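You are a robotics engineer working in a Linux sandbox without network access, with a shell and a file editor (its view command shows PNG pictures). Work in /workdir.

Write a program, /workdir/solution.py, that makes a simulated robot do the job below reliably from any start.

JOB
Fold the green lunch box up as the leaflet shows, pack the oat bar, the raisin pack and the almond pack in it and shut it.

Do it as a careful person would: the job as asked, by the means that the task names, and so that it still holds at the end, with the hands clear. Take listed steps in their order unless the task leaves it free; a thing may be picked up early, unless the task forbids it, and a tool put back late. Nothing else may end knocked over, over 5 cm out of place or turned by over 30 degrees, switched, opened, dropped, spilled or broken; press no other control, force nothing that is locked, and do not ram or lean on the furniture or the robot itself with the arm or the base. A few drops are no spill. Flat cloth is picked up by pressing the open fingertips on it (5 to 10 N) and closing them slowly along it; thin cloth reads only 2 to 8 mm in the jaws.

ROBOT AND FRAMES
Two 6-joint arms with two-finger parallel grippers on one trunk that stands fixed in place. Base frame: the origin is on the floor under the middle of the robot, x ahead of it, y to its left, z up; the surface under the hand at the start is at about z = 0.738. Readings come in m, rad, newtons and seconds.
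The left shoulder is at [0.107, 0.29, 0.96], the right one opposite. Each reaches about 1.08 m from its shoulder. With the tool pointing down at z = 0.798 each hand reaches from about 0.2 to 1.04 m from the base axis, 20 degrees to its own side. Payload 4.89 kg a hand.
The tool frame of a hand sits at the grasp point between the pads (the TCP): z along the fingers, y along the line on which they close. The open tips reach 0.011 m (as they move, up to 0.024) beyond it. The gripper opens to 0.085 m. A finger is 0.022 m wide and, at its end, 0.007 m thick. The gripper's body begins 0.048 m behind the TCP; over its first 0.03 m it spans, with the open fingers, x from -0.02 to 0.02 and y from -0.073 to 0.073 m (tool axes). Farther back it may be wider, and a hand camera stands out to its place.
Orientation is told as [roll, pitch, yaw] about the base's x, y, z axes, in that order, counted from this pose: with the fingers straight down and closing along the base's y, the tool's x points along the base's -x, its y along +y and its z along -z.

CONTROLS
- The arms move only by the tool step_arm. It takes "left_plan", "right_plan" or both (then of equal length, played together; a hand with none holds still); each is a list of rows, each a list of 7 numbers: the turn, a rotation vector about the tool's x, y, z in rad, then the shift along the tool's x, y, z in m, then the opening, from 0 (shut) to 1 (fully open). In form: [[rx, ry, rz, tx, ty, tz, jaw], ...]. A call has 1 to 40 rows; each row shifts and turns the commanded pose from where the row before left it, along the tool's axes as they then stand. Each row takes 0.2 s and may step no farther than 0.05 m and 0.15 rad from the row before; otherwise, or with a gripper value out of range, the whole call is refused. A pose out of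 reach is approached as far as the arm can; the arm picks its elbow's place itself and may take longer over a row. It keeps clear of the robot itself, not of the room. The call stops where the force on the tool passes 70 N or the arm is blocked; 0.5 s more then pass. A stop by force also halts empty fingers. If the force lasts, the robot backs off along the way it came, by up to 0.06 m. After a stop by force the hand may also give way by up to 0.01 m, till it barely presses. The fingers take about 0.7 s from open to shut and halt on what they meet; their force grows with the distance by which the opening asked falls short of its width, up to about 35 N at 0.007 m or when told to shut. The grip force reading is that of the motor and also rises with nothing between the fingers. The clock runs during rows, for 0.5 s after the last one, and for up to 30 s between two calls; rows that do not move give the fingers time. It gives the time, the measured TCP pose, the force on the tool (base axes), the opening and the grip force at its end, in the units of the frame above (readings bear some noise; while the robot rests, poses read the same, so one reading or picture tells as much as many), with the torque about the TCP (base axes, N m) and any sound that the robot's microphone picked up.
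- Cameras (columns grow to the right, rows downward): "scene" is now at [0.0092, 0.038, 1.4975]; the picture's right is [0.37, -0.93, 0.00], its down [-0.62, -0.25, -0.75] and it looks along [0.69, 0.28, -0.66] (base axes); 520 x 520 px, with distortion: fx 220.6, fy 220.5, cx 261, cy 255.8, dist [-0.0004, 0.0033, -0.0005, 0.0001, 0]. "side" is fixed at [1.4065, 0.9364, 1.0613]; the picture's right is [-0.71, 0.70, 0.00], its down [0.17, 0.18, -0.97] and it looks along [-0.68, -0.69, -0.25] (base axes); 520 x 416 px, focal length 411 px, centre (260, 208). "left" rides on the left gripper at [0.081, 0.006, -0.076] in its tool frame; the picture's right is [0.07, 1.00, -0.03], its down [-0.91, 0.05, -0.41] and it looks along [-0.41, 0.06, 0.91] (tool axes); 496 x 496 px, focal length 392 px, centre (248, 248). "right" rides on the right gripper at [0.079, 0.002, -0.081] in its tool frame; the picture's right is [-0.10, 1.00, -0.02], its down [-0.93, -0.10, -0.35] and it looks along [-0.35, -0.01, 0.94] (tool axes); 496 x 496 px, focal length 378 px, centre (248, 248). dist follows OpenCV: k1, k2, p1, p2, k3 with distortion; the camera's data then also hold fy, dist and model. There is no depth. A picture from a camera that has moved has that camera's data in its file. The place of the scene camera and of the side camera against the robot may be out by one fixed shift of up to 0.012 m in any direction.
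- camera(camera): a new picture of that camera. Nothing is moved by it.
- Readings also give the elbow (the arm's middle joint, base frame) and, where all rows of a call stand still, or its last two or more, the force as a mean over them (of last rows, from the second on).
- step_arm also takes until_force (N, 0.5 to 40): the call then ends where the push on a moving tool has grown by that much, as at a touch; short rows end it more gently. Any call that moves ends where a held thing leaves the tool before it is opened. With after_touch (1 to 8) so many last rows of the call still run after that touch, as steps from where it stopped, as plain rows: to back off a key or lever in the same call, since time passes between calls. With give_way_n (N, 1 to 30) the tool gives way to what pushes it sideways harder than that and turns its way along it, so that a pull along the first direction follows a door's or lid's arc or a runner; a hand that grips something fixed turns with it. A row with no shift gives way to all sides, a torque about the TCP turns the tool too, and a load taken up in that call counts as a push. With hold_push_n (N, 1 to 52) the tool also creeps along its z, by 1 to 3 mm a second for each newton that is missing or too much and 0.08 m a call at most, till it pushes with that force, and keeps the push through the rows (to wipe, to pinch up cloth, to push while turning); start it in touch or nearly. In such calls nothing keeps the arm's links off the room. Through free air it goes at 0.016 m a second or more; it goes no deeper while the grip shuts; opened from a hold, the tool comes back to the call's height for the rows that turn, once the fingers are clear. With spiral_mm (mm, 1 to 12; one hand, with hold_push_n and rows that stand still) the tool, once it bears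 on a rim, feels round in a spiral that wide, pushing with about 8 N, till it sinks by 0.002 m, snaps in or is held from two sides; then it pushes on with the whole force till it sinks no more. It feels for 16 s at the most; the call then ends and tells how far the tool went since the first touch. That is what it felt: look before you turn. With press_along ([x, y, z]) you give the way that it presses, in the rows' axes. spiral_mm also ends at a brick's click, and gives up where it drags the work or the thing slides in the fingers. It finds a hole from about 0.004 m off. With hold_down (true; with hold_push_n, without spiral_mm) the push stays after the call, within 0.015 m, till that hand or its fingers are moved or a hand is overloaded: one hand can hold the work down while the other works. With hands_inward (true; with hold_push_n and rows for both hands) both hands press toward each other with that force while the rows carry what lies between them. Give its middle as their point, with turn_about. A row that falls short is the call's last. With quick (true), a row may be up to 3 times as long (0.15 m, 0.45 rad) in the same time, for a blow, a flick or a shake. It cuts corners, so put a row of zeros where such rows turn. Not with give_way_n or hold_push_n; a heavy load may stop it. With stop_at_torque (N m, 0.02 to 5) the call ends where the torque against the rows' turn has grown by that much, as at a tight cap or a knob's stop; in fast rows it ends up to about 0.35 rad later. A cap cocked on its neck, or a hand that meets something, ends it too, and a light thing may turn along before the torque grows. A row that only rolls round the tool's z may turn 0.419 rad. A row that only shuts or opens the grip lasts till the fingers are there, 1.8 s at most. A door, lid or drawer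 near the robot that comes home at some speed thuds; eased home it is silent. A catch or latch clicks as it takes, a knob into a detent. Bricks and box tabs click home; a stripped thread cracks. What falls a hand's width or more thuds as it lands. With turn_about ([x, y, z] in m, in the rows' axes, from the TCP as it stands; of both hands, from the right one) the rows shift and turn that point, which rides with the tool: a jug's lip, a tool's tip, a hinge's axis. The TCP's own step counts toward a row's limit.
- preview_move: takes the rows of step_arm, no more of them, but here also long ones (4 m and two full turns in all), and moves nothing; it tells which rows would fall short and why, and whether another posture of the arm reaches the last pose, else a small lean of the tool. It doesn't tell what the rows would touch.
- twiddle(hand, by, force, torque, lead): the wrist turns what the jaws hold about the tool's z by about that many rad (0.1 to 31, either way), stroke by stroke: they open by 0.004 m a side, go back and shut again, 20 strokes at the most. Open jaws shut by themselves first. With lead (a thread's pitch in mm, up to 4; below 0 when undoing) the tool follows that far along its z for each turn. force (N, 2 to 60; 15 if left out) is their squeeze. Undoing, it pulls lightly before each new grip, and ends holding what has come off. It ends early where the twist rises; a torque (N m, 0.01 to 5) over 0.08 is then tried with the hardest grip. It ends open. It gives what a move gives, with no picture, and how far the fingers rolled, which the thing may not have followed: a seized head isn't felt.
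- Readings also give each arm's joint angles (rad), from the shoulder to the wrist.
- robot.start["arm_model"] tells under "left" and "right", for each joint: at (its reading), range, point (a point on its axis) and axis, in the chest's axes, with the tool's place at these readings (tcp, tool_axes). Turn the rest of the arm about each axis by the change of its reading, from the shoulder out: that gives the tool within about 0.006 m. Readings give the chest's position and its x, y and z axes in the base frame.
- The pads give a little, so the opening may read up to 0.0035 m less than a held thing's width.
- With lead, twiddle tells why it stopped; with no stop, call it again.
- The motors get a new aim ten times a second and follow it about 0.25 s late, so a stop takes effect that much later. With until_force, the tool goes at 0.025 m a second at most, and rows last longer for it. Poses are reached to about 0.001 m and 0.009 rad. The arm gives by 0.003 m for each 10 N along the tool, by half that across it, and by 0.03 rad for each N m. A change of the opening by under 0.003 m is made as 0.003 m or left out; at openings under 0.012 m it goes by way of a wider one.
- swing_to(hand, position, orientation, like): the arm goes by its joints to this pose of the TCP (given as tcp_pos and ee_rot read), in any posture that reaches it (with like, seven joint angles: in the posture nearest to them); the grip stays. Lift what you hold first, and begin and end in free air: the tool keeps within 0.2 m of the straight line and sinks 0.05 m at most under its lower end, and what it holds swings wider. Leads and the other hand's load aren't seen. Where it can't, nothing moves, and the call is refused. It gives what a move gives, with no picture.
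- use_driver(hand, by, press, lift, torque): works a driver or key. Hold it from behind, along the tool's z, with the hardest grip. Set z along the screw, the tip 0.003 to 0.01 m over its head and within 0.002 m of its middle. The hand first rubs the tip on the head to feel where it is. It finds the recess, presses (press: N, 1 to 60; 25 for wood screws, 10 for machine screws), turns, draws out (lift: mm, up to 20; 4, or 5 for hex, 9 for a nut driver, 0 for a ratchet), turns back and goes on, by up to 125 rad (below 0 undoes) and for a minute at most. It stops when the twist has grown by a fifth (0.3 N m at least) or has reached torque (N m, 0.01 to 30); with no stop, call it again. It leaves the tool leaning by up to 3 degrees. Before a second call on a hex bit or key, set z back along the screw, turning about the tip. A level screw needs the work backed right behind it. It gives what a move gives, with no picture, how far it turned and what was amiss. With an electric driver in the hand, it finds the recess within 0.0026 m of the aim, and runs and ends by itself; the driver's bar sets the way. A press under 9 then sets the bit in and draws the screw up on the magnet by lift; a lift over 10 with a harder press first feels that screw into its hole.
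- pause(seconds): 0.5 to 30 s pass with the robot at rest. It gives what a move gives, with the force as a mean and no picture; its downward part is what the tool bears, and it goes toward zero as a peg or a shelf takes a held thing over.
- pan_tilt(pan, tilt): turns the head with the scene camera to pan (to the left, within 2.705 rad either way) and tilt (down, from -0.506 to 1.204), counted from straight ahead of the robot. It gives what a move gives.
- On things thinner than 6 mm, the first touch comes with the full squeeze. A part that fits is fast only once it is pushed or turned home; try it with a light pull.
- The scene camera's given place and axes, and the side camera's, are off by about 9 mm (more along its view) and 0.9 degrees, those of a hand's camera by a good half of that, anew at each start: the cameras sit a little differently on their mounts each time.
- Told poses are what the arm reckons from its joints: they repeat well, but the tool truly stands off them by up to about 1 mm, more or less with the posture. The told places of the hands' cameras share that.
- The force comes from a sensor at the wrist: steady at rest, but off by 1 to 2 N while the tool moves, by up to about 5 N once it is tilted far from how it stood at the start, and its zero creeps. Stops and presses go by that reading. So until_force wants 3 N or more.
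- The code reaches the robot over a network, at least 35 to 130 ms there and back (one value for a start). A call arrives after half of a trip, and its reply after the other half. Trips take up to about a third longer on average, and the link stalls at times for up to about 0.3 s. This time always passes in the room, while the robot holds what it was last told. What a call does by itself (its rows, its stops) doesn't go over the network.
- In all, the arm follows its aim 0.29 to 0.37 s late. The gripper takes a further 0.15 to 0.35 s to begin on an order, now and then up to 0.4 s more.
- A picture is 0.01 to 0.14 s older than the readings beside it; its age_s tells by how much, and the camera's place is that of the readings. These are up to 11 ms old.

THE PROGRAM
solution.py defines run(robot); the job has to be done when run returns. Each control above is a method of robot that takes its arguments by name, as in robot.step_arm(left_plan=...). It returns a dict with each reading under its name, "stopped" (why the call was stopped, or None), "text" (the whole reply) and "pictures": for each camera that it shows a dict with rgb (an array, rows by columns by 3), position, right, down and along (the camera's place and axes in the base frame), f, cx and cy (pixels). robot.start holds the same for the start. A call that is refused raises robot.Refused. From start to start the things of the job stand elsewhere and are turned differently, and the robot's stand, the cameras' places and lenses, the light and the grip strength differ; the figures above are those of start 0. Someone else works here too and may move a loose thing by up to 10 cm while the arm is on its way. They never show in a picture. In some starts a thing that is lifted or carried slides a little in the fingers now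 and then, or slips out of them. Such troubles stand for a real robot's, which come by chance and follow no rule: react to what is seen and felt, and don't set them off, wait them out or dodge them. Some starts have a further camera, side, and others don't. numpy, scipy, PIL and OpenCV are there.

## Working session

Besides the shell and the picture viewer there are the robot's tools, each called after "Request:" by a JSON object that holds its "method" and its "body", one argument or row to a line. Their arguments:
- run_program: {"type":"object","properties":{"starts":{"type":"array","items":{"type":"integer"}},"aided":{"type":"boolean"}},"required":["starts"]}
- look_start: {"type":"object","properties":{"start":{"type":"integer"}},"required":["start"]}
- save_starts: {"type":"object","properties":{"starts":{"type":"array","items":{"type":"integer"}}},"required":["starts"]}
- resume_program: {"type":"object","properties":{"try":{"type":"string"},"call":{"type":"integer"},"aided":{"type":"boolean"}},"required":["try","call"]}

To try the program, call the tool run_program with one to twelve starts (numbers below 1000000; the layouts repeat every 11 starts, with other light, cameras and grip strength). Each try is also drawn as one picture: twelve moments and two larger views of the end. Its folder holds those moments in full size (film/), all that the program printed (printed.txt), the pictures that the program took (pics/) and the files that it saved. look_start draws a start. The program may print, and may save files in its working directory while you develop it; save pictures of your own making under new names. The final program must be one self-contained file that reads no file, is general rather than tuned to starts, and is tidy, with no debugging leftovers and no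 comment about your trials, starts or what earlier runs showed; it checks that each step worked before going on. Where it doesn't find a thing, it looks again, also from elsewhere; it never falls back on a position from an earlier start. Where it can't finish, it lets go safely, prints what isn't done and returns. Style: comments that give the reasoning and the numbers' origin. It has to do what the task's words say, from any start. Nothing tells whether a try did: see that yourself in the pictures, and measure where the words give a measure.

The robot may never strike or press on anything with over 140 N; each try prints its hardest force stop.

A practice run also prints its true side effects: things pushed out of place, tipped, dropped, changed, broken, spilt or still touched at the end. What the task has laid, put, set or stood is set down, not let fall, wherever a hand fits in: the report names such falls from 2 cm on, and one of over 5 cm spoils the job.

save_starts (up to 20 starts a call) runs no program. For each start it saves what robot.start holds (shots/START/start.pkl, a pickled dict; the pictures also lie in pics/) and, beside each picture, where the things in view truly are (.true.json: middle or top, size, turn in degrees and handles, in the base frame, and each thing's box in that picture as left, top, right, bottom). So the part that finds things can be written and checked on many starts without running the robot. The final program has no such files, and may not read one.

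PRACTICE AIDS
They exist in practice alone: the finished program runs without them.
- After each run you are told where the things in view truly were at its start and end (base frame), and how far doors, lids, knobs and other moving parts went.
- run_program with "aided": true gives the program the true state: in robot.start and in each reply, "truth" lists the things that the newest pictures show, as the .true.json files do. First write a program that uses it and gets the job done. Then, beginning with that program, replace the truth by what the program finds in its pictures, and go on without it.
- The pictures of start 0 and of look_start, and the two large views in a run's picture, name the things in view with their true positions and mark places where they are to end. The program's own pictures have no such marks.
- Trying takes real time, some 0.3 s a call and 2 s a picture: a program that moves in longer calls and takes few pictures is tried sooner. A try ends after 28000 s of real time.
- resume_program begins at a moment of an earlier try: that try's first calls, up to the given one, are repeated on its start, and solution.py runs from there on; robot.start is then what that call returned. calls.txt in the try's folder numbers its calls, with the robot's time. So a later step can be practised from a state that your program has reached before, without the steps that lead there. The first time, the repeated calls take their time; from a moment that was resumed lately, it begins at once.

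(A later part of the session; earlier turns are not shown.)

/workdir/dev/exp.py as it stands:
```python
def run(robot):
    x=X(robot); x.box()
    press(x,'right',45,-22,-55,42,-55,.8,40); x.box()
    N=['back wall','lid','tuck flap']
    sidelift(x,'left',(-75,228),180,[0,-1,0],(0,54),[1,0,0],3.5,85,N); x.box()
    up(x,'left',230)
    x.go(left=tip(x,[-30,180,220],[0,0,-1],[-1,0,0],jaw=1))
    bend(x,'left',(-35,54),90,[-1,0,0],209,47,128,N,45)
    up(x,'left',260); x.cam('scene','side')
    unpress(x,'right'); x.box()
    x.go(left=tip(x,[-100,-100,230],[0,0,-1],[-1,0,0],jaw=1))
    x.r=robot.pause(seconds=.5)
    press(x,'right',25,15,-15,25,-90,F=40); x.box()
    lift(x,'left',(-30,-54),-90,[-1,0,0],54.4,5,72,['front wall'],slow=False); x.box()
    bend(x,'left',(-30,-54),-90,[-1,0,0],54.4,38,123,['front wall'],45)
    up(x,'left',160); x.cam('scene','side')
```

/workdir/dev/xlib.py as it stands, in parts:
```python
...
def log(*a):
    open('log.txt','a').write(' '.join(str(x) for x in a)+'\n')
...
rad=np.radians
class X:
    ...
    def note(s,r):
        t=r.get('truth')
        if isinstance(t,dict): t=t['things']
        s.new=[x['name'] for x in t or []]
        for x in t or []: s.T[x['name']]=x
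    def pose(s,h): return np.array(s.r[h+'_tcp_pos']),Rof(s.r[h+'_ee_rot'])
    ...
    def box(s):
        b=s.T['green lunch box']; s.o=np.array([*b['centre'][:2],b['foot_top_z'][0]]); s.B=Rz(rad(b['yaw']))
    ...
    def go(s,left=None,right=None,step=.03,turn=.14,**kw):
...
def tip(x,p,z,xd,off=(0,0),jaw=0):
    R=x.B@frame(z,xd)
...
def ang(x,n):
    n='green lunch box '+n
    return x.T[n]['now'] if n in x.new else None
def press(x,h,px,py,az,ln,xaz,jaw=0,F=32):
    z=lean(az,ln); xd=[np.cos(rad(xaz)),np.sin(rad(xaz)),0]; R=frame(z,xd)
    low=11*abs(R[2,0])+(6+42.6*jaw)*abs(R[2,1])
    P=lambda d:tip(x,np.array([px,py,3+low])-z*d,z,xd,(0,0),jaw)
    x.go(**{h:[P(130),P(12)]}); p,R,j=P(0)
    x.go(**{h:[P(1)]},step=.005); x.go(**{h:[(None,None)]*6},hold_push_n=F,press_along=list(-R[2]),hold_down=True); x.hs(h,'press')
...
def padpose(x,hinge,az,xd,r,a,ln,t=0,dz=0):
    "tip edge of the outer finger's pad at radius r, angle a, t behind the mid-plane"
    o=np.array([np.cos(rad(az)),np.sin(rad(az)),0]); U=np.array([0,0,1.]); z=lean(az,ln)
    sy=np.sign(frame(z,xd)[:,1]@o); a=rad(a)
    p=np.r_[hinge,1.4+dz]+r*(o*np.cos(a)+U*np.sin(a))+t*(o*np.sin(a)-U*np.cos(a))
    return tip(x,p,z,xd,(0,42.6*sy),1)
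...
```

```bash
cd /workdir && ls && cat dev/xlib.py && cat dev/mk.sh dev/lg.sh
```

```text
dev
pics
runs
shots
solution.py
start0
import numpy as np, pickle
from scipy.spatial.transform import Rotation as Rot
R0=np.diag([-1.,1,-1])
def Rof(e): return Rot.from_euler('xyz',e).as_matrix()@R0
def eul(R): return Rot.from_matrix(R@R0.T).as_euler('xyz')
def rot(a,t):
    a=np.asarray(a,float); a=a/np.linalg.norm(a); K=np.array([[0,-a[2],a[1]],[a[2],0,-a[0]],[-a[1],a[0],0]])
    return np.eye(3)+np.sin(t)*K+(1-np.cos(t))*K@K
J=[0,1,3,4,5,6]
class Arm:
    def __init__(s,st,h):
        m=st['arm_model'][h]; c=np.array(st['chest position'])
        s.at=np.array(m['at'])[J]; s.rng=np.array(m['range'])[J]; s.pt=np.array(m['point'])[J]+c; s.ax=np.array(m['axis'])[J]
        s.tcp=np.array(m['tcp'])+c; s.R=np.array(m['tool_axes']).T
    def fk(s,q):
        R=np.eye(3);t=np.zeros(3);P=[];A=[]
        for i in range(6):
            P.append(R@s.pt[i]+t);A.append(R@s.ax[i])
            r=rot(s.ax[i],q[i]-s.at[i]); t=t+R@(s.pt[i]-r@s.pt[i]); R=R@r
        return R@s.tcp+t,R@s.R,np.array(P),np.array(A)
    def ik(s,p,R,q=None,n=100):
        q=s.at.copy() if q is None else np.array(q,float)
        for _ in range(n):
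            p0,R1,P,A=s.fk(q); e=np.r_[p-p0,0.3*Rot.from_matrix(R@R1.T).as_rotvec()]
            if np.linalg.norm(e)<1e-5:break
            Jm=np.vstack([np.cross(A,p0-P).T,0.3*A.T]); d=Jm.T@np.linalg.solve(Jm@Jm.T+1e-4*np.eye(6),e)
            d*=min(1,.3/np.abs(d).max()); q=np.clip(q+d,s.rng[:,0],s.rng[:,1])
        return q,np.linalg.norm(e)
np.set_printoptions(precision=1,suppress=True,linewidth=200)
LOG=[]
def log(*a):
    open('log.txt','a').write(' '.join(str(x) for x in a)+'\n')
def unit(v): v=np.array(v,float); return v/np.linalg.norm(v)
def frame(z,x):
    z=unit(z); x=np.array(x,float); x=unit(x-z*(x@z)); return np.array([x,np.cross(z,x),z]).T
def Rz(a): return rot([0,0,1],a)
rad=np.radians
class X:
    def __init__(s,robot):
        s.rb=robot; s.r=robot.start; s.T={}; s.cmd={}; s.jaw={}
        s.note(s.r)
        if 'left_tcp_pos' not in s.r: s.r=robot.pause(seconds=.5); s.note(s.r)
        for h in('left','right'): s.sync(h); s.jaw[h]=min(1,max(0,s.r[h+'_gripper_width']/.085)); s.jaw[h]*=s.jaw[h]>.03
    def note(s,r):
        t=r.get('truth')
        if isinstance(t,dict): t=t['things']
        s.new=[x['name'] for x in t or []]
        for x in t or []: s.T[x['name']]=x
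    def pose(s,h): return np.array(s.r[h+'_tcp_pos']),Rof(s.r[h+'_ee_rot'])
    def sync(s,h): s.cmd[h]=s.pose(h)
    def cam(s,*cs):
        n=set()
        for c in cs: r=s.rb.camera(camera=c); s.note(r); n|=set(s.new)
        s.new=n; return r['pictures'][c]
    def box(s):
        b=s.T['green lunch box']; s.o=np.array([*b['centre'][:2],b['foot_top_z'][0]]); s.B=Rz(rad(b['yaw']))
    def W(s,p): return s.o+s.B@(np.array(p,float)/1000)
    def L(s,p): return s.B.T@(np.array(p)-s.o)*1000
    def state(s,tag=''):
        b=s.T['green lunch box']
        log(tag,'t',s.r['time'],b['centre'],b['yaw'],b['tilt'],' '.join(''.join(w[0] for w in n[16:].split())+'=%.0f'%s.T[n]['now'] for n in sorted(s.new) if 'now' in s.T[n]))
    def hs(s,h,tag=''):
        log('  ',tag,h,s.L(s.pose(h)[0]),'cmd',s.L(s.cmd[h][0]),'F',s.B.T@np.array(s.r[h+'_force']),'w',s.r[h+'_gripper_width'])
    def swing(s,h,p,R):
        s.r=s.rb.swing_to(hand=h,position=list(p),orientation=list(eul(R))); s.note(s.r); s.cmd[h]=(np.array(p),R)
    def go(s,left=None,right=None,step=.03,turn=.14,**kw):
        "waypoints (p,R,jaw); lists of equal length move together"
        plan={h:(w if isinstance(w,list) else [w]) for h,w in(('left',left),('right',right)) if w is not None}
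        rows={h:[] for h in plan}; cur={h:s.cmd[h] for h in plan}; jaw=dict(s.jaw)
        for k in range(max(map(len,plan.values()))):
            seg={}
            for h,w in plan.items():
                w=w[min(k,len(w)-1)]; p0,R0_=cur[h]; p=p0 if w[0] is None else np.array(w[0]); R=R0_ if w[1] is None else w[1]
                seg[h]=(p0,R0_,p-p0,Rot.from_matrix(R0_.T@R).as_rotvec(),jaw[h],w[2] if len(w)>2 else jaw[h]); cur[h]=(p,R); jaw[h]=seg[h][5]
            n=int(max(max(np.ceil(np.linalg.norm(g[2])/step),np.ceil(np.linalg.norm(g[3])/turn),1) for g in seg.values()))
            for h,(p0,Ra,d,w,j0,j1) in seg.items():
                for i in range(1,n+1): rows[h].append((p0+d*i/n,Ra@Rot.from_rotvec(w*i/n).as_matrix(),j1))
        N=len(next(iter(rows.values())))
        for a in range(0,N,40):
            arg={}
            for h in plan:
                p0,Ra=s.cmd[h]; o=[]
                for p,R,j in rows[h][a:a+40]:
                    o.append([*map(float,Rot.from_matrix(Ra.T@R).as_rotvec()),*map(float,Ra.T@(p-p0)),float(j)]); p0,Ra=p,R
                arg[h+'_plan']=o; s.cmd[h]=(p0,Ra); s.jaw[h]=j
            s.r=s.rb.step_arm(**arg,**kw); s.note(s.r)
            extra=[l for l in s.r['text'].split('\n') if not l.startswith(('left_','right_','chest','head','time','left joints','right joints'))]; extra=[l[:200] for l in extra]
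            extra=[l for l in extra if 'as much as was asked' not in l]
            if extra: log('   >>',s.r['time'],extra)
            if s.r['stopped'] or 'out of reach' in s.r['text']:
                for h in plan: s.sync(h)
                break
        return s.r
def drag(x,goal,yaw):
    x.box(); D=x.B@frame([0,0,-1],[0,-1,0])
    x.go(right=([0.45,-0.35,1.0],R0,0),left=(x.W([0,0,60]),D,1))
    for it in range(8):
        x.box(); x.state('drag'); D=x.B@frame([0,0,-1],[0,-1,0]); d=np.array(goal)-x.o[:2]; da=rad(yaw-x.T['green lunch box']['yaw'])
        m=np.linalg.norm(d)+abs(da)*.15
        if m<.008: break
        k=min(1,.15/m)
        x.go(left=(x.W([0,0,18]),D)); x.go(left=(x.W([0,0,6]),D),step=.005)
        x.go(left=(x.cmd['left'][0]+np.r_[d*k,0],Rz(da*k)@D),step=.02,turn=.08)
        x.go(left=(x.cmd['left'][0]+[0,0,.015],None))
    x.box()
def tip(x,p,z,xd,off=(0,0),jaw=0):
    R=x.B@frame(z,xd)
    return (x.W(p)-R@np.array([off[0],off[1],reach(jaw)])/1000,R,jaw)
def lean(az,deg):
    "tool z when the hand leans toward azimuth az by deg"
    return -np.array([np.sin(rad(deg))*np.cos(rad(az)),np.sin(rad(deg))*np.sin(rad(az)),np.cos(rad(deg))])

def reach(j): return np.sqrt(57.5**2-(37-(85.2-85*j)/2)**2)-33.1
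def ang(x,n):
    n='green lunch box '+n
    return x.T[n]['now'] if n in x.new else None
def press(x,h,px,py,az,ln,xaz,jaw=0,F=32):
    z=lean(az,ln); xd=[np.cos(rad(xaz)),np.sin(rad(xaz)),0]; R=frame(z,xd)
    low=11*abs(R[2,0])+(6+42.6*jaw)*abs(R[2,1])
    P=lambda d:tip(x,np.array([px,py,3+low])-z*d,z,xd,(0,0),jaw)
    x.go(**{h:[P(130),P(12)]}); p,R,j=P(0)
    x.go(**{h:[P(1)]},step=.005); x.go(**{h:[(None,None)]*6},hold_push_n=F,press_along=list(-R[2]),hold_down=True); x.hs(h,'press')
def unpress(x,h,d=.13):
    x.hs(h,'still'); x.sync(h); p,R=x.pose(h); x.go(**{h:[(p+[0,0,.022],R)]*2},step=.012); x.sync(h); x.go(**{h:[(x.cmd[h][0]-R[:,2]*d,R)]})
def sidelift(x,h,c,az,xd,hinge,axis,pre,A,name,jaw=1,ln=7,high=100,follow=.45):
    o=np.array([np.cos(rad(az)),np.sin(rad(az)),0]); z=lean(az,ln); sy=np.sign(frame(z,xd)[:,1]@o); hg=np.r_[hinge,1.4]; dz=0
    def P(out,a=0,d=0):
        G=rot(axis,rad(min(a,15+follow*(a-15))))
        return tip(x,hg+rot(axis,rad(a))@(np.r_[c,0]+o*out-hg)+[0,0,d+dz],G@z,G@np.array(xd,float),(0,42.6*jaw*sy),jaw)
    x.go(**{h:[P(7,0,high),P(7,0,8)]}); x.go(**{h:P(7,0,-6)},step=.002,until_force=3); dz=(x.pose(h)[0][2]-P(7)[0][2])*1000; log('table dz',round(dz,1))
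    x.go(**{h:[P(7,0,-1.3),P(-pre,0,-1.3),P(-pre),P(-pre),P(-pre)]},step=.003); x.hs(h,'pre')
    for a0,a1 in zip([0,12,24,45],[12,24,45,A]):
        x.go(**{h:[P(-pre,a) for a in np.linspace(a0,a1,2+(a1-a0)//5)]+[P(-pre,a1)]*2}); x.hs(h,(a1,[ang(x,n) for n in name]))
    x.go(**{h:[P(-pre,a) for a in np.linspace(A,A-30,6)]+[P(10,A-30),P(10,A-30,40)]}); x.state('lifted')
def up(x,h,z):
    p=x.cmd[h][0].copy(); p[2]=x.W([0,0,z])[2]; x.go(**{h:(p,None)})
def padpose(x,hinge,az,xd,r,a,ln,t=0,dz=0):
    "tip edge of the outer finger's pad at radius r, angle a, t behind the mid-plane"
    o=np.array([np.cos(rad(az)),np.sin(rad(az)),0]); U=np.array([0,0,1.]); z=lean(az,ln)
    sy=np.sign(frame(z,xd)[:,1]@o); a=rad(a)
    p=np.r_[hinge,1.4+dz]+r*(o*np.cos(a)+U*np.sin(a))+t*(o*np.sin(a)-U*np.cos(a))
    return tip(x,p,z,xd,(0,42.6*sy),1)
def lift(x,h,hinge,az,xd,L,pre,A,name,high=130,slow=True):
    P=lambda r,a,dz=0:padpose(x,hinge,az,xd,r,a,5,1.4*np.cos(rad(a))**2,dz)
    x.go(**{h:[P(L+7,0,high),P(L+7,0,8)]}); x.go(**{h:P(L+7,0,-6)},step=.002,until_force=3); dz=(x.pose(h)[0][2]-P(L+7,0)[0][2])*1000; log('table dz',round(dz,1)); Q=P; P=lambda r,a,d=0:Q(r,a,d+dz)
    x.go(**{h:[P(L+7,0,-1.3),P(L-pre,0,-1.3),P(L-pre,0),P(L-pre,0),P(L-pre,0)]},step=.003); x.hs(h,'pre')
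    if slow:
        for a0,a1 in zip([0,8,16,24,40],[8,16,24,40,A]):
            x.go(**{h:[P(L-pre,a) for a in np.linspace(a0,a1,2+(a1-a0)//4)]+[P(L-pre,a1)]*2}); x.hs(h,(a1,[ang(x,n) for n in name]))
    else:
        x.go(**{h:[P(L-pre,a) for a in np.linspace(0,A,A//4)]}); x.hs(h,(A,[ang(x,n) for n in name]))
    x.go(**{h:[P(L-pre+(A-a)*.1,a) for a in np.linspace(A,A-30,6)]+[P(L+8,A-30)]}); x.state('lifted')
def bend(x,h,hinge,az,xd,L,a0,A,name,back=40):
    def P(a,out=0):
        ln=np.interp(a,[40,100],[20,0]); 
        if a<90-ln:
            p,R,j=padpose(x,hinge,az,xd,L+out,a,ln,1.4); return p+R[:,2]*.010,R,j
        return padpose(x,hinge,az,xd,L-10,a,ln,1.4)
    x.go(**{h:[P(a0,12),P(a0-8,8),P(a0-8,0)]},step=.015)
    x.go(**{h:[P(a) for a in np.linspace(a0-8,A,20)]+[P(A)]*2}); x.hs(h,('bent',[ang(x,n) for n in name]))
    x.go(**{h:[P(a) for a in np.linspace(A,A-back,8)]}); x.state('rest')
#!/bin/bash
# experiment = xlib + stdin
cat > /workdir/dev/exp.py; cat /workdir/dev/xlib.py /workdir/dev/exp.py > /workdir/solution.py
#!/bin/bash
R=$(ls -d /workdir/runs/* | sort -V | tail -1); echo $R; cat $(find $R -name log.txt)
```

```bash
cd /workdir && cat dev/exp.py; cat dev/geo.py; cat dev/kin.py; cat dev/lay.py; ls tries 2>/dev/null | tail; ls -d */
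```

```text
def run(robot):
    x=X(robot); x.box()
    press(x,'right',45,-22,-55,42,-55,.8,40); x.box()
    N=['back wall','lid','tuck flap']
    sidelift(x,'left',(-75,228),180,[0,-1,0],(0,54),[1,0,0],3.5,85,N); x.box()
    up(x,'left',230)
    x.go(left=tip(x,[-30,180,220],[0,0,-1],[-1,0,0],jaw=1))
    bend(x,'left',(-35,54),90,[-1,0,0],209,47,128,N,45)
    up(x,'left',260); x.cam('scene','side')
    unpress(x,'right'); x.box()
    x.go(left=tip(x,[-100,-100,230],[0,0,-1],[-1,0,0],jaw=1))
    x.r=robot.pause(seconds=.5)
    press(x,'right',25,15,-15,25,-90,F=40); x.box()
    lift(x,'left',(-30,-54),-90,[-1,0,0],54.4,5,72,['front wall'],slow=False); x.box()
    bend(x,'left',(-30,-54),-90,[-1,0,0],54.4,38,123,['front wall'],45)
    up(x,'left',160); x.cam('scene','side')
import numpy as np,sys
sys.path.insert(0,'/workdir/dev')
from xlib import *
from scipy.spatial import cKDTree
import cv2
def mir(p): return [(-a,b) for a,b in p]
def sym(p): return p+mir(p)[::-1]
ear=[(87.6,57),(135,57),(138,63),(138,91),(113,106),(87.6,107)]
PAN={'floor':(None,None,None,sym([(90.7,-54),(90.7,54)])),
 'fw':('floor',(0,-54),(-1,0),sym([(87.6,-54),(87.6,-108.5)])),'bw':('floor',(0,54),(1,0),sym([(87.6,54),(87.6,109)])),
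 'l':('bw',(0,109),(1,0),sym([(80,109),(80,213.6)])),'tf':('l',(0,213.6),(1,0),sym([(75,213.6),(75,246),(70,257),(58,263)]))}
for n,s in(('r',1),('l',-1)):
    m=lambda p:[(s*a,b) for a,b in p]
    PAN[n+'be']=('bw',(s*87.6,0),(0,-s),m(ear)); PAN[n+'fe']=('fw',(s*87.6,0),(0,-s),m([(a,-b) for a,b in ear]))
    PAN[n+'ow']=('floor',(s*90.7,0),(0,-s),m([(90.7,-55.5),(146,-55.5),(146,55.5),(90.7,55.5)]))
    PAN[n+'wt']=(n+'ow',(s*146,0),(0,-s),m([(146,-52),(152.5,-52),(152.5,52),(146,52)]))
    PAN[n+'iw']=(n+'wt',(s*152.5,0),(0,-s),m([(152.5,-51.5),(206.5,-48),(206.5,48),(152.5,51.5)]))
    PAN[n+'lw']=('l',(s*79.8,0),(0,-s),m([(80,111),(101,121),(110,131),(123,150),(125.5,158),(125.5,190),(80,207)]))
def pts(poly,d=1.5):
    P=np.array(poly,'f'); g=[(a,b) for a in np.arange(P[:,0].min(),P[:,0].max()+.1,d) for b in np.arange(P[:,1].min(),P[:,1].max()+.1,d) if cv2.pointPolygonTest(P,(float(a),float(b)),False)>=0]
    return np.c_[np.array(g),np.full(len(g),1.4)]
PTS={n:pts(v[3]) for n,v in PAN.items()}
def place(n,P,A):
    P=np.array(P,float)
    while PAN[n][0]:
        par,pv,ax,_=PAN[n]; pv=np.r_[pv,1.4]; P=(P-pv)@rot(np.r_[ax,0],rad(A.get(n,0))).T+pv; n=par
    return P
def slab(poly,hx,d=2.5):
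    P=np.array(poly,float); e=np.vstack([np.linspace(a,b,int(np.linalg.norm(b-a)/d)+2) for a,b in zip(P,np.roll(P,1,0))])
    o=[np.c_[np.full(len(e),x),e] for x in np.linspace(-hx,hx,int(2*hx/d)+2)]
    f=pts(poly,d*1.5)[:,:2]; o+=[np.c_[np.full(len(f),x),f] for x in(-hx,hx)]
    return np.vstack(o)
_G={}
def grip(jaw):
    "points (x,y,z from tip plane); returns fingertip part, rest"
    if jaw not in _G:
        w=jaw*42.6; re=reach(jaw); th=.8*(1-jaw); L=138.4+re
        dy,ds=30.6+31.5*np.cos(th)+3.76*np.sin(th),L-(54.9+31.5*np.sin(th)-3.76*np.cos(th))
        t=slab([(w,0),(w+7,0),(w+13,5),(w+15,30),(w,37)],11)
        r=[slab([(w+15,30),(w+31,47),(w+30,56),(w+2,48)],13.5),slab([(w+2,38),(w+13,38),(19,L-61),(7,L-61)],19.5),slab([(w+31,47),(dy+8,ds-3),(dy+3,ds+8),(30,L-48),(w+20,54)],13.5)]
        t=np.vstack([t,t*[1,-1,1]]); r=np.vstack(r); r=np.vstack([r,r*[1,-1,1]])
        a=np.linspace(0,2*np.pi,60); cyl=[np.c_[(38 if s<L else 42)*np.cos(a),42*np.sin(a),a*0+s] for s in np.arange(L-66,L+150,5)]
        cam=slab([(-22,re+70),(22,re+70),(22,re+110),(-22,re+110)],30,5)+[75,0,0]
        _G[jaw]=(t*[1,1,-1],np.vstack([r,*cyl,cam])*[1,1,-1])
    return _G[jaw]
def hand(p,z,xd,off=(0,0),jaw=0):
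    R=frame(z,xd); return [(g-[off[0],off[1],0])@R.T+p for g in grip(jaw)]
def clear(H,A,lim=8):
    o=[]
    for tag,g in zip(('tip','body'),H):
        T=cKDTree(g[g[:,2]<260])
        for n in PAN:
            d=T.query(place(n,PTS[n],A),distance_upper_bound=lim+1.4)[0].min()-1.4
            if d<lim: o.append(f'{tag}:{n}={d:.0f}')
    if H[1][:,2].min()<lim: o.append('table=%.0f'%H[1][:,2].min())
    return ' '.join(o)
def hh(H,G): return round(cKDTree(np.vstack(H)).query(np.vstack(G))[0].min())
import numpy as np, pickle
from scipy.spatial.transform import Rotation as Rot
R0=np.diag([-1.,1,-1])
def Rof(e): return Rot.from_euler('xyz',e).as_matrix()@R0
def eul(R): return Rot.from_matrix(R@R0.T).as_euler('xyz')
def rot(a,t):
    a=np.asarray(a,float); a=a/np.linalg.norm(a); K=np.array([[0,-a[2],a[1]],[a[2],0,-a[0]],[-a[1],a[0],0]])
    return np.eye(3)+np.sin(t)*K+(1-np.cos(t))*K@K
J=[0,1,3,4,5,6]
class Arm:
    def __init__(s,st,h):
        m=st['arm_model'][h]; c=np.array(st['chest position'])
        s.at=np.array(m['at'])[J]; s.rng=np.array(m['range'])[J]; s.pt=np.array(m['point'])[J]+c; s.ax=np.array(m['axis'])[J]
        s.tcp=np.array(m['tcp'])+c; s.R=np.array(m['tool_axes']).T
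    def fk(s,q):
        R=np.eye(3);t=np.zeros(3);P=[];A=[]
        for i in range(6):
            P.append(R@s.pt[i]+t);A.append(R@s.ax[i])
            r=rot(s.ax[i],q[i]-s.at[i]); t=t+R@(s.pt[i]-r@s.pt[i]); R=R@r
        return R@s.tcp+t,R@s.R,np.array(P),np.array(A)
    def ik(s,p,R,q=None,n=100):
        q=s.at.copy() if q is None else np.array(q,float)
        for _ in range(n):
            p0,R1,P,A=s.fk(q); e=np.r_[p-p0,0.3*Rot.from_matrix(R@R1.T).as_rotvec()]
            if np.linalg.norm(e)<1e-5:break
            Jm=np.vstack([np.cross(A,p0-P).T,0.3*A.T]); d=Jm.T@np.linalg.solve(Jm@Jm.T+1e-4*np.eye(6),e)
            d*=min(1,.3/np.abs(d).max()); q=np.clip(q+d,s.rng[:,0],s.rng[:,1])
        return q,np.linalg.norm(e)
if __name__=='__main__':
    np.set_printoptions(precision=4,suppress=True)
    st=pickle.load(open('/workdir/shots/3/start.pkl','rb'))
    for h in('left','right'):
        a=Arm(st,h)
        for x in a.fk(np.array([0,0,np.pi/2,np.pi/2,np.pi/2,0])): print(x)
import json,pickle,numpy as np,os
def truth(s):
    d=pickle.load(open(f'/workdir/shots/{s}/start.pkl','rb'))
    th={}
    for c in d['pictures']:
        for t in json.load(open(f'/workdir/shots/{s}/pics/000_{c}.true.json'))['things']: th[t['name']]=t
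    return d,th
if __name__=='__main__':
  for s in sorted(map(int,os.listdir('/workdir/shots')),key=lambda s:(s%11,s)):
    d,th=truth(s); b=th['green lunch box']; a=np.radians(b['yaw']); R=np.array([[np.cos(a),np.sin(a)],[-np.sin(a),np.cos(a)]])
    o=f"{s} {b['centre']} {b['yaw']} {b['size'][0]}"
    for n,t in th.items():
        if 'size' in t and not n.startswith('green'):
            c=np.array(t['centre'][:2]); l=R@(c-b['centre'][:2]); r=min(np.hypot(c[0]-.06,c[1]-y) for y in(.42,-.42))
            o+=f" | {n[:7]} {l[0]:.2f},{l[1]:.2f} r{r:.2f}"
    print(o)
dev/
pics/
runs/
shots/
start0/
```

View /workdir/start0/pics/000_scene.png

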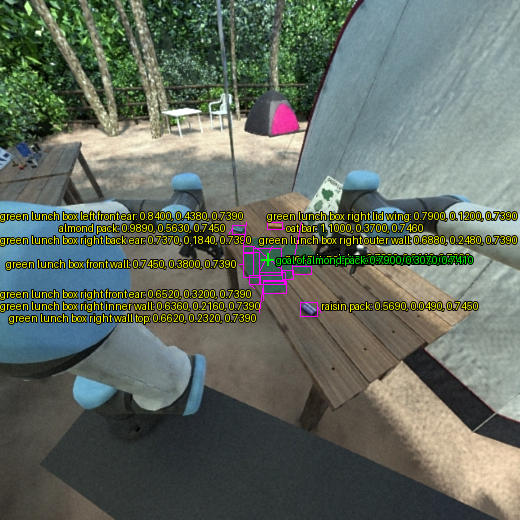

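```bash
cd /workdir && ls runs; ls runs/017*; ls runs/017*/*; cat $(find runs/013* -name log.txt); cat $(find runs/017* -name log.txt); ls pics | head -50
```

```text
002_start3
003_start3
005_start3
006_start3
007_start7
008_start7
009_start7
010_start7
011_start7
012_start7
013_start7
014_start0
015_start0
016_start0
017_start0
calls.txt
film
film.png
log.txt
pics
printed.txt
solution.py
runs/017_start0/calls.txt
runs/017_start0/film.png
runs/017_start0/log.txt
runs/017_start0/printed.txt
runs/017_start0/solution.py

runs/017_start0/film:
00_55s.png
01_61s.png
02_73s.png
03_78s.png
04_84s.png
05_95s.png
06_98s.png
07_110s.png
08_117s.png
09_124s.png
10_134s.png
11_134s.png

runs/017_start0/pics:
075_scene.json
075_scene.png
076_side.json
076_side.png
098_scene.json
098_scene.png
099_side.json
099_side.png
    right [27.8  0.2 18.5] cmd [29.2 -0.   3. ] F [-2.  -2.3 31. ] w 0.0804
 t 29.5 [0.601, 0.123, 0.748] -90.0 0 bw=-0 fw=0 lbe=0 lfe=0 low=0 lwt=-0 rbe=0 rfe=0 riw=-0 row=0 rwt=-0
   50 left [-25.4 -72.9  14.8] cmd [-25.  -73.6  14.7] F [ 0.3 -0.8 -0.2] w 0.0851
    left [-25.6 -65.6  14.9] cmd [-25.  -62.6  14.7] F [ 1.4 -8.4 -0.8] w 0.0857
   (3, 2.0) left [-25.5 -65.5  16.8] cmd [-25.  -62.6  17.3] F [-0.1 -7.3 -1.4] w 0.0857
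   (6, 4.2) left [-25.4 -65.4  18.8] cmd [-25.  -62.3  19.9] F [-0.4 -7.  -1.8] w 0.0851
   (9, 7.4) left [-25.5 -64.7  22. ] cmd [-25.  -62.   22.5] F [-0.5 -9.5 -2. ] w 0.0857
   (12, 9.4) left [-25.6 -64.3  23.8] cmd [-25.  -61.5  25.1] F [-0.4 -9.1 -2.4] w 0.0857
   (16, 13.5) left [-25.7 -63.7  27.6] cmd [-25.  -60.7  28.4] F [-0.  -7.5 -3.7] w 0.0857
   (20, 16.5) left [-25.5 -62.6  30.5] cmd [-25.  -59.6  31.8] F [-0.1 -8.7 -3.1] w 0.0857
   (25, 20.8) left [-25.5 -61.1  34.5] cmd [-25.  -57.9  35.8] F [-0.3 -9.5 -2. ] w 0.0857
   (30, 26.3) left [-25.5 -59.   39.2] cmd [-25.  -55.9  39.7] F [ 0.7 -9.1 -1. ] w 0.0857
   (40, 36.1) left [-25.8 -53.8  47.1] cmd [-25.  -50.9  46.8] F [-0.1 -8.7 -0.1] w 0.0857
   (50, 46.0) left [-25.4 -47.7  54.3] cmd [-25.  -44.8  53. ] F [-0.7 -8.2  2. ] w 0.0857
   (60, 56.4) left [-25.4 -39.9  60.6] cmd [-25.  -37.6  58. ] F [-0.5 -7.7  3.8] w 0.0857
 t 50.8 [0.602, 0.123, 0.748] -91.0 0 bw=0 fw=25 lbe=0 lfe=0 low=0 lwt=-0 rbe=0 rfe=0 riw=-0 row=0 rwt=-0
   press right [ 51.6 -32.2  20.7] cmd [ 51.9 -31.8  23.7] F [-0.5 -2.4 40.4] w 0.0712
table dz -0.7
   pre left [-32.3 228.5  15.7] cmd [-30.6 228.   15.4] F [-4.6  1.2  2.1] w 0.0852
   (12, [0.1, -0.2, 0.1]) left [-30.5 221.2  51.6] cmd [-30.6 221.1  51.3] F [-0.1  0.9  0. ] w 0.0852
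   (24, [0.1, -0.2, 0.1]) left [-30.7 208.7  84.8] cmd [-30.6 208.3  85.4] F [-0.3  1.2 -0.1] w 0.0852
   (45, [0.1, -0.2, 0.1]) left [-30.6 171.3 136.7] cmd [-30.6 170.3 136.9] F [-0.8  1.2  0.5] w 0.0852
   (85, [0.1, None, None]) left [-31.1  59.5 184.6] cmd [-30.6  58.9 185. ] F [-1.3  2.1  1.3] w 0.0852
lifted t 83.6 [0.559, 0.002, 0.739] -93.0 0 bw=0 fw=0 lbe=0 lfe=0 low=0 l=-0 rbe=0 rfe=0 riw=-0 row=0 rwt=-0
   ('bent', [0.1, None, None]) left [ -35.6 -109.1  169.3] cmd [ -35.  -110.   170.1] F [0.5 0.5 0.4] w 0.0852
rest t 97.3 [0.559, 0.002, 0.739] -93.0 0 bw=0 fw=0 lbe=0 lfe=0 low=0 l=-0 rbe=0 rfe=0 riw=-0 row=0 rwt=-0
   still right [ 51.6 -32.1  20.7] cmd [ 51.9 -31.8  23.7] F [-0.7 -1.5 39.7] w 0.0712
   >> 99.7 ['stopped in row 3 (right hand): the held thing left the tool; the commanded pose is now the measured one']
   press right [35.1 12.6 24.8] cmd [35.3 12.3 29.3] F [ 3.3 -8.  39.1] w 0.0
table dz -0.3
   pre left [-29.8 -65.4  13.8] cmd [-30.  -61.9  14.4] F [-1.8 -8.4  2.1] w 0.0856
   (72, [0.1]) left [-29.4 -28.2  62.6] cmd [-30.  -27.9  62.7] F [-0.   0.1 -0.5] w 0.0852
lifted t 123.8 [0.561, 0.001, 0.739] -94.0 0 bw=0 fw=0 lfe=0 low=0 lwt=0 l=-0 rbe=0 rfe=0 riw=-0 row=0 rwt=-0
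   ('bent', [0.1]) left [-29.7  11.9  50.2] cmd [-30.   11.6  50.4] F [0.5 0.1 0.4] w 0.0852
rest t 132.6 [0.561, 0.001, 0.739] -94.0 0 bw=0 fw=0 lbe=0 lfe=0 low=0 lwt=0 rbe=0 rfe=0 riw=-0 row=0 rwt=-0
```

```bash
cd /workdir && dev/mk.sh <<'EOF'
def run(robot):
    x=X(robot); x.box()
    x.go(left=tip(x,[-100,-100,230],[0,0,-1],[-1,0,0],jaw=1))
    press(x,'right',25,15,-15,25,-90,F=45); x.box()
    h='left'
    def show(tag):
        x.box(); a=ang(x,'front wall'); p,R=x.pose(h); sy=np.sign((x.B.T@R)[1,1])*-1
        q=x.L(p+R@np.array([0,42.6*sy,reach(1)])/1000); u=-54-q[1]; v=q[2]-1.4; A=rad(a or 0)
        log(tag,'ang',a,'r %.1f t %.2f'%(u*np.cos(A)+v*np.sin(A),v*np.cos(A)-u*np.sin(A)),'F',x.B.T@np.array(x.r[h+'_force']),x.o*1000)
    for ln,pre,As in((5,5,[5,10]),(1,5,[5,10]),(-3,5,[5,10]),(1,9,[5,10]),(-3,9,[5,10]),(1,11,[5,10,15,20,30,45,60])):
        x.box(); o,B=x.o,x.B; dz=0
        def P(r,a,d=0):
            x.o,x.B=o,B; return padpose(x,(-20,-54),-90,[-1,0,0],r,a,ln,1.4,d+dz)
        L=54.4
        x.go(**{h:[P(L+7,0,40),P(L+7,0,8)]}); x.go(**{h:P(L+7,0,-6)},step=.002,until_force=3); dz=(x.pose(h)[0][2]-P(L+7,0)[0][2])*1000; log('== lean',ln,'pre',pre,'table dz',round(dz,1))
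        x.go(**{h:[P(L+7,0,-1.3),P(L-pre,0,-1.3),P(L-pre,0,-1.3)]},step=.003); show('pre')
        a0=0
        for a1 in As:
            x.go(**{h:[P(L-pre,a) for a in np.linspace(a0,a1,2+(a1-a0)//4)[1:]]}); show(a1); a0=a1
        if a0<20:
            x.r=robot.pause(seconds=2); x.note(x.r); show('wait')
            x.go(**{h:[P(L-pre,5),P(L-pre,0),P(L+7,0)]})
        else: x.go(**{h:[P(L-pre,a) for a in(55,50,45,40,35,30)]+[P(L+7,30)]}); show('rest')
EOF
sed -i "s/extra=\[l for l in extra if 'as much as was asked' not in l\]/extra=[l for l in extra if 'as much as was asked' not in l]/" dev/xlib.py
```

```text
(no output)
```

Request:
{"method": "resume_program", "body": {
  "try": "015_start0",
  "call": 40,
  "aided": true
}}

```text
start 0: the program ran to its end; ended at 141 s after 50 calls; force stops 1, the hardest at 70 N; side effects: lunch box is still touched; picture: runs/018_start0/film.png
truly, at the start (base frame, m): green lunch box middle [0.788, 0.311, 0.739], turned -148.0 degrees; oat bar middle [1.1, 0.37, 0.746], turned -80.0 degrees; green lunch box inside top [0.79, 0.307, 0.741], turned -148.0 degrees; raisin pack middle [0.569, 0.049, 0.745], turned 63.0 degrees; almond pack middle [0.989, 0.563, 0.745], turned -96.0 degrees; green lunch box right front ear middle [0.652, 0.32, 0.739], turned to 0.0 degrees (shut 90.0, open 0.0); green lunch box right inner wall middle [0.636, 0.216, 0.739], turned to -0.0 degrees (shut 90.0, open 0.0); green lunch box right wall top middle [0.662, 0.232, 0.739], turned to -0.0 degrees (shut 90.0, open 0.0); green lunch box front wall middle [0.745, 0.38, 0.739], turned to -0.0 degrees (shut 90.0, open 0.0); green lunch box right outer wall middle [0.688, 0.248, 0.739], turned to 0.0 degrees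 (shut 90.0, open 0.0); green lunch box right back ear middle [0.737, 0.184, 0.739], turned to -0.0 degrees (shut 90.0, open 0.0); green lunch box right lid wing middle [0.79, 0.12, 0.739], turned to 0.0 degrees (shut 90.0, open 0.0); green lunch box left front ear middle [0.84, 0.438, 0.739], turned to 0.0 degrees (shut 90.0, open 0.0)
truly, at the end (base frame, m): green lunch box middle [0.581, -0.002, 0.739], turned -96.0 degrees; oat bar middle [1.1, 0.37, 0.746], turned -80.0 degrees; green lunch box inside top [0.585, -0.002, 0.741], turned -96.0 degrees; raisin pack middle [0.501, -0.3, 0.745], turned 63.0 degrees; almond pack middle [0.989, 0.563, 0.745], turned -96.0 degrees; green lunch box front wall middle [0.5, 0.006, 0.739], turned to 0.3 degrees (shut 90.0, open 0.0); green lunch box right outer wall middle [0.568, -0.12, 0.739], turned to 0.0 degrees (shut 90.0, open 0.0); green lunch box back wall middle [0.662, -0.01, 0.739], turned to -0.0 degrees (shut 90.0, open 0.0); green lunch box left front ear middle [0.512, 0.117, 0.739], turned to 0.1 degrees (shut 90.0, open 0.0); green lunch box right front ear middle [0.489, -0.104, 0.739], turned to 0.1 degrees (shut 90.0, open 0.0); green lunch box right back ear middle [0.649, -0.121, 0.739], turned to 0.1 degrees (shut 90.0, open 0.0); green lunch box right wall top middle [0.565, -0.151, 0.739], turned to -0.0 degrees (shut 90.0, open 0.0); green lunch box left outer wall middle [0.593, 0.116, 0.739], turned to 0.0 degrees (shut 90.0, open 0.0); green lunch box right inner wall middle [0.562, -0.181, 0.739], turned to -0.0 degrees (shut 90.0, open 0.0); green lunch box left wall top middle [0.596, 0.147, 0.739], turned to 0.0 degrees (shut 90.0, open 0.0); green lunch box left back ear middle [0.672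, 0.1, 0.739], turned to 0.1 degrees (shut 90.0, open 0.0)
truly, parts that move: green lunch box right front ear turns from 90 (shut) to 0 (open) degrees: 0 at the start, 0 to 0.1 on the way, 0.1 at the end; green lunch box right inner wall turns from 90 (shut) to 0 (open) degrees: -0 at the start, -0 to -0 on the way, -0 at the end; green lunch box right wall top turns from 90 (shut) to 0 (open) degrees: -0 at the start, -0 to -0 on the way, -0 at the end; green lunch box front wall turns from 90 (shut) to 0 (open) degrees: -0 at the start, -0 to 9.2 on the way, 0.3 at the end; green lunch box right outer wall turns from 90 (shut) to 0 (open) degrees: 0 at the start, 0 to 0.1 on the way, 0 at the end; green lunch box right back ear turns from 90 (shut) to 0 (open) degrees: -0 at the start, -0 to 0.1 on the way, 0.1 at the end; green lunch box right lid wing turns from 90 (shut) to 0 (open) degrees: 0 at the start, 0 to 0 on the way, 0 at the end; green lunch box left front ear turns from 90 (shut) to 0 (open) degrees: 0 at the start, 0 to 0.1 on the way, 0.1 at the end
```

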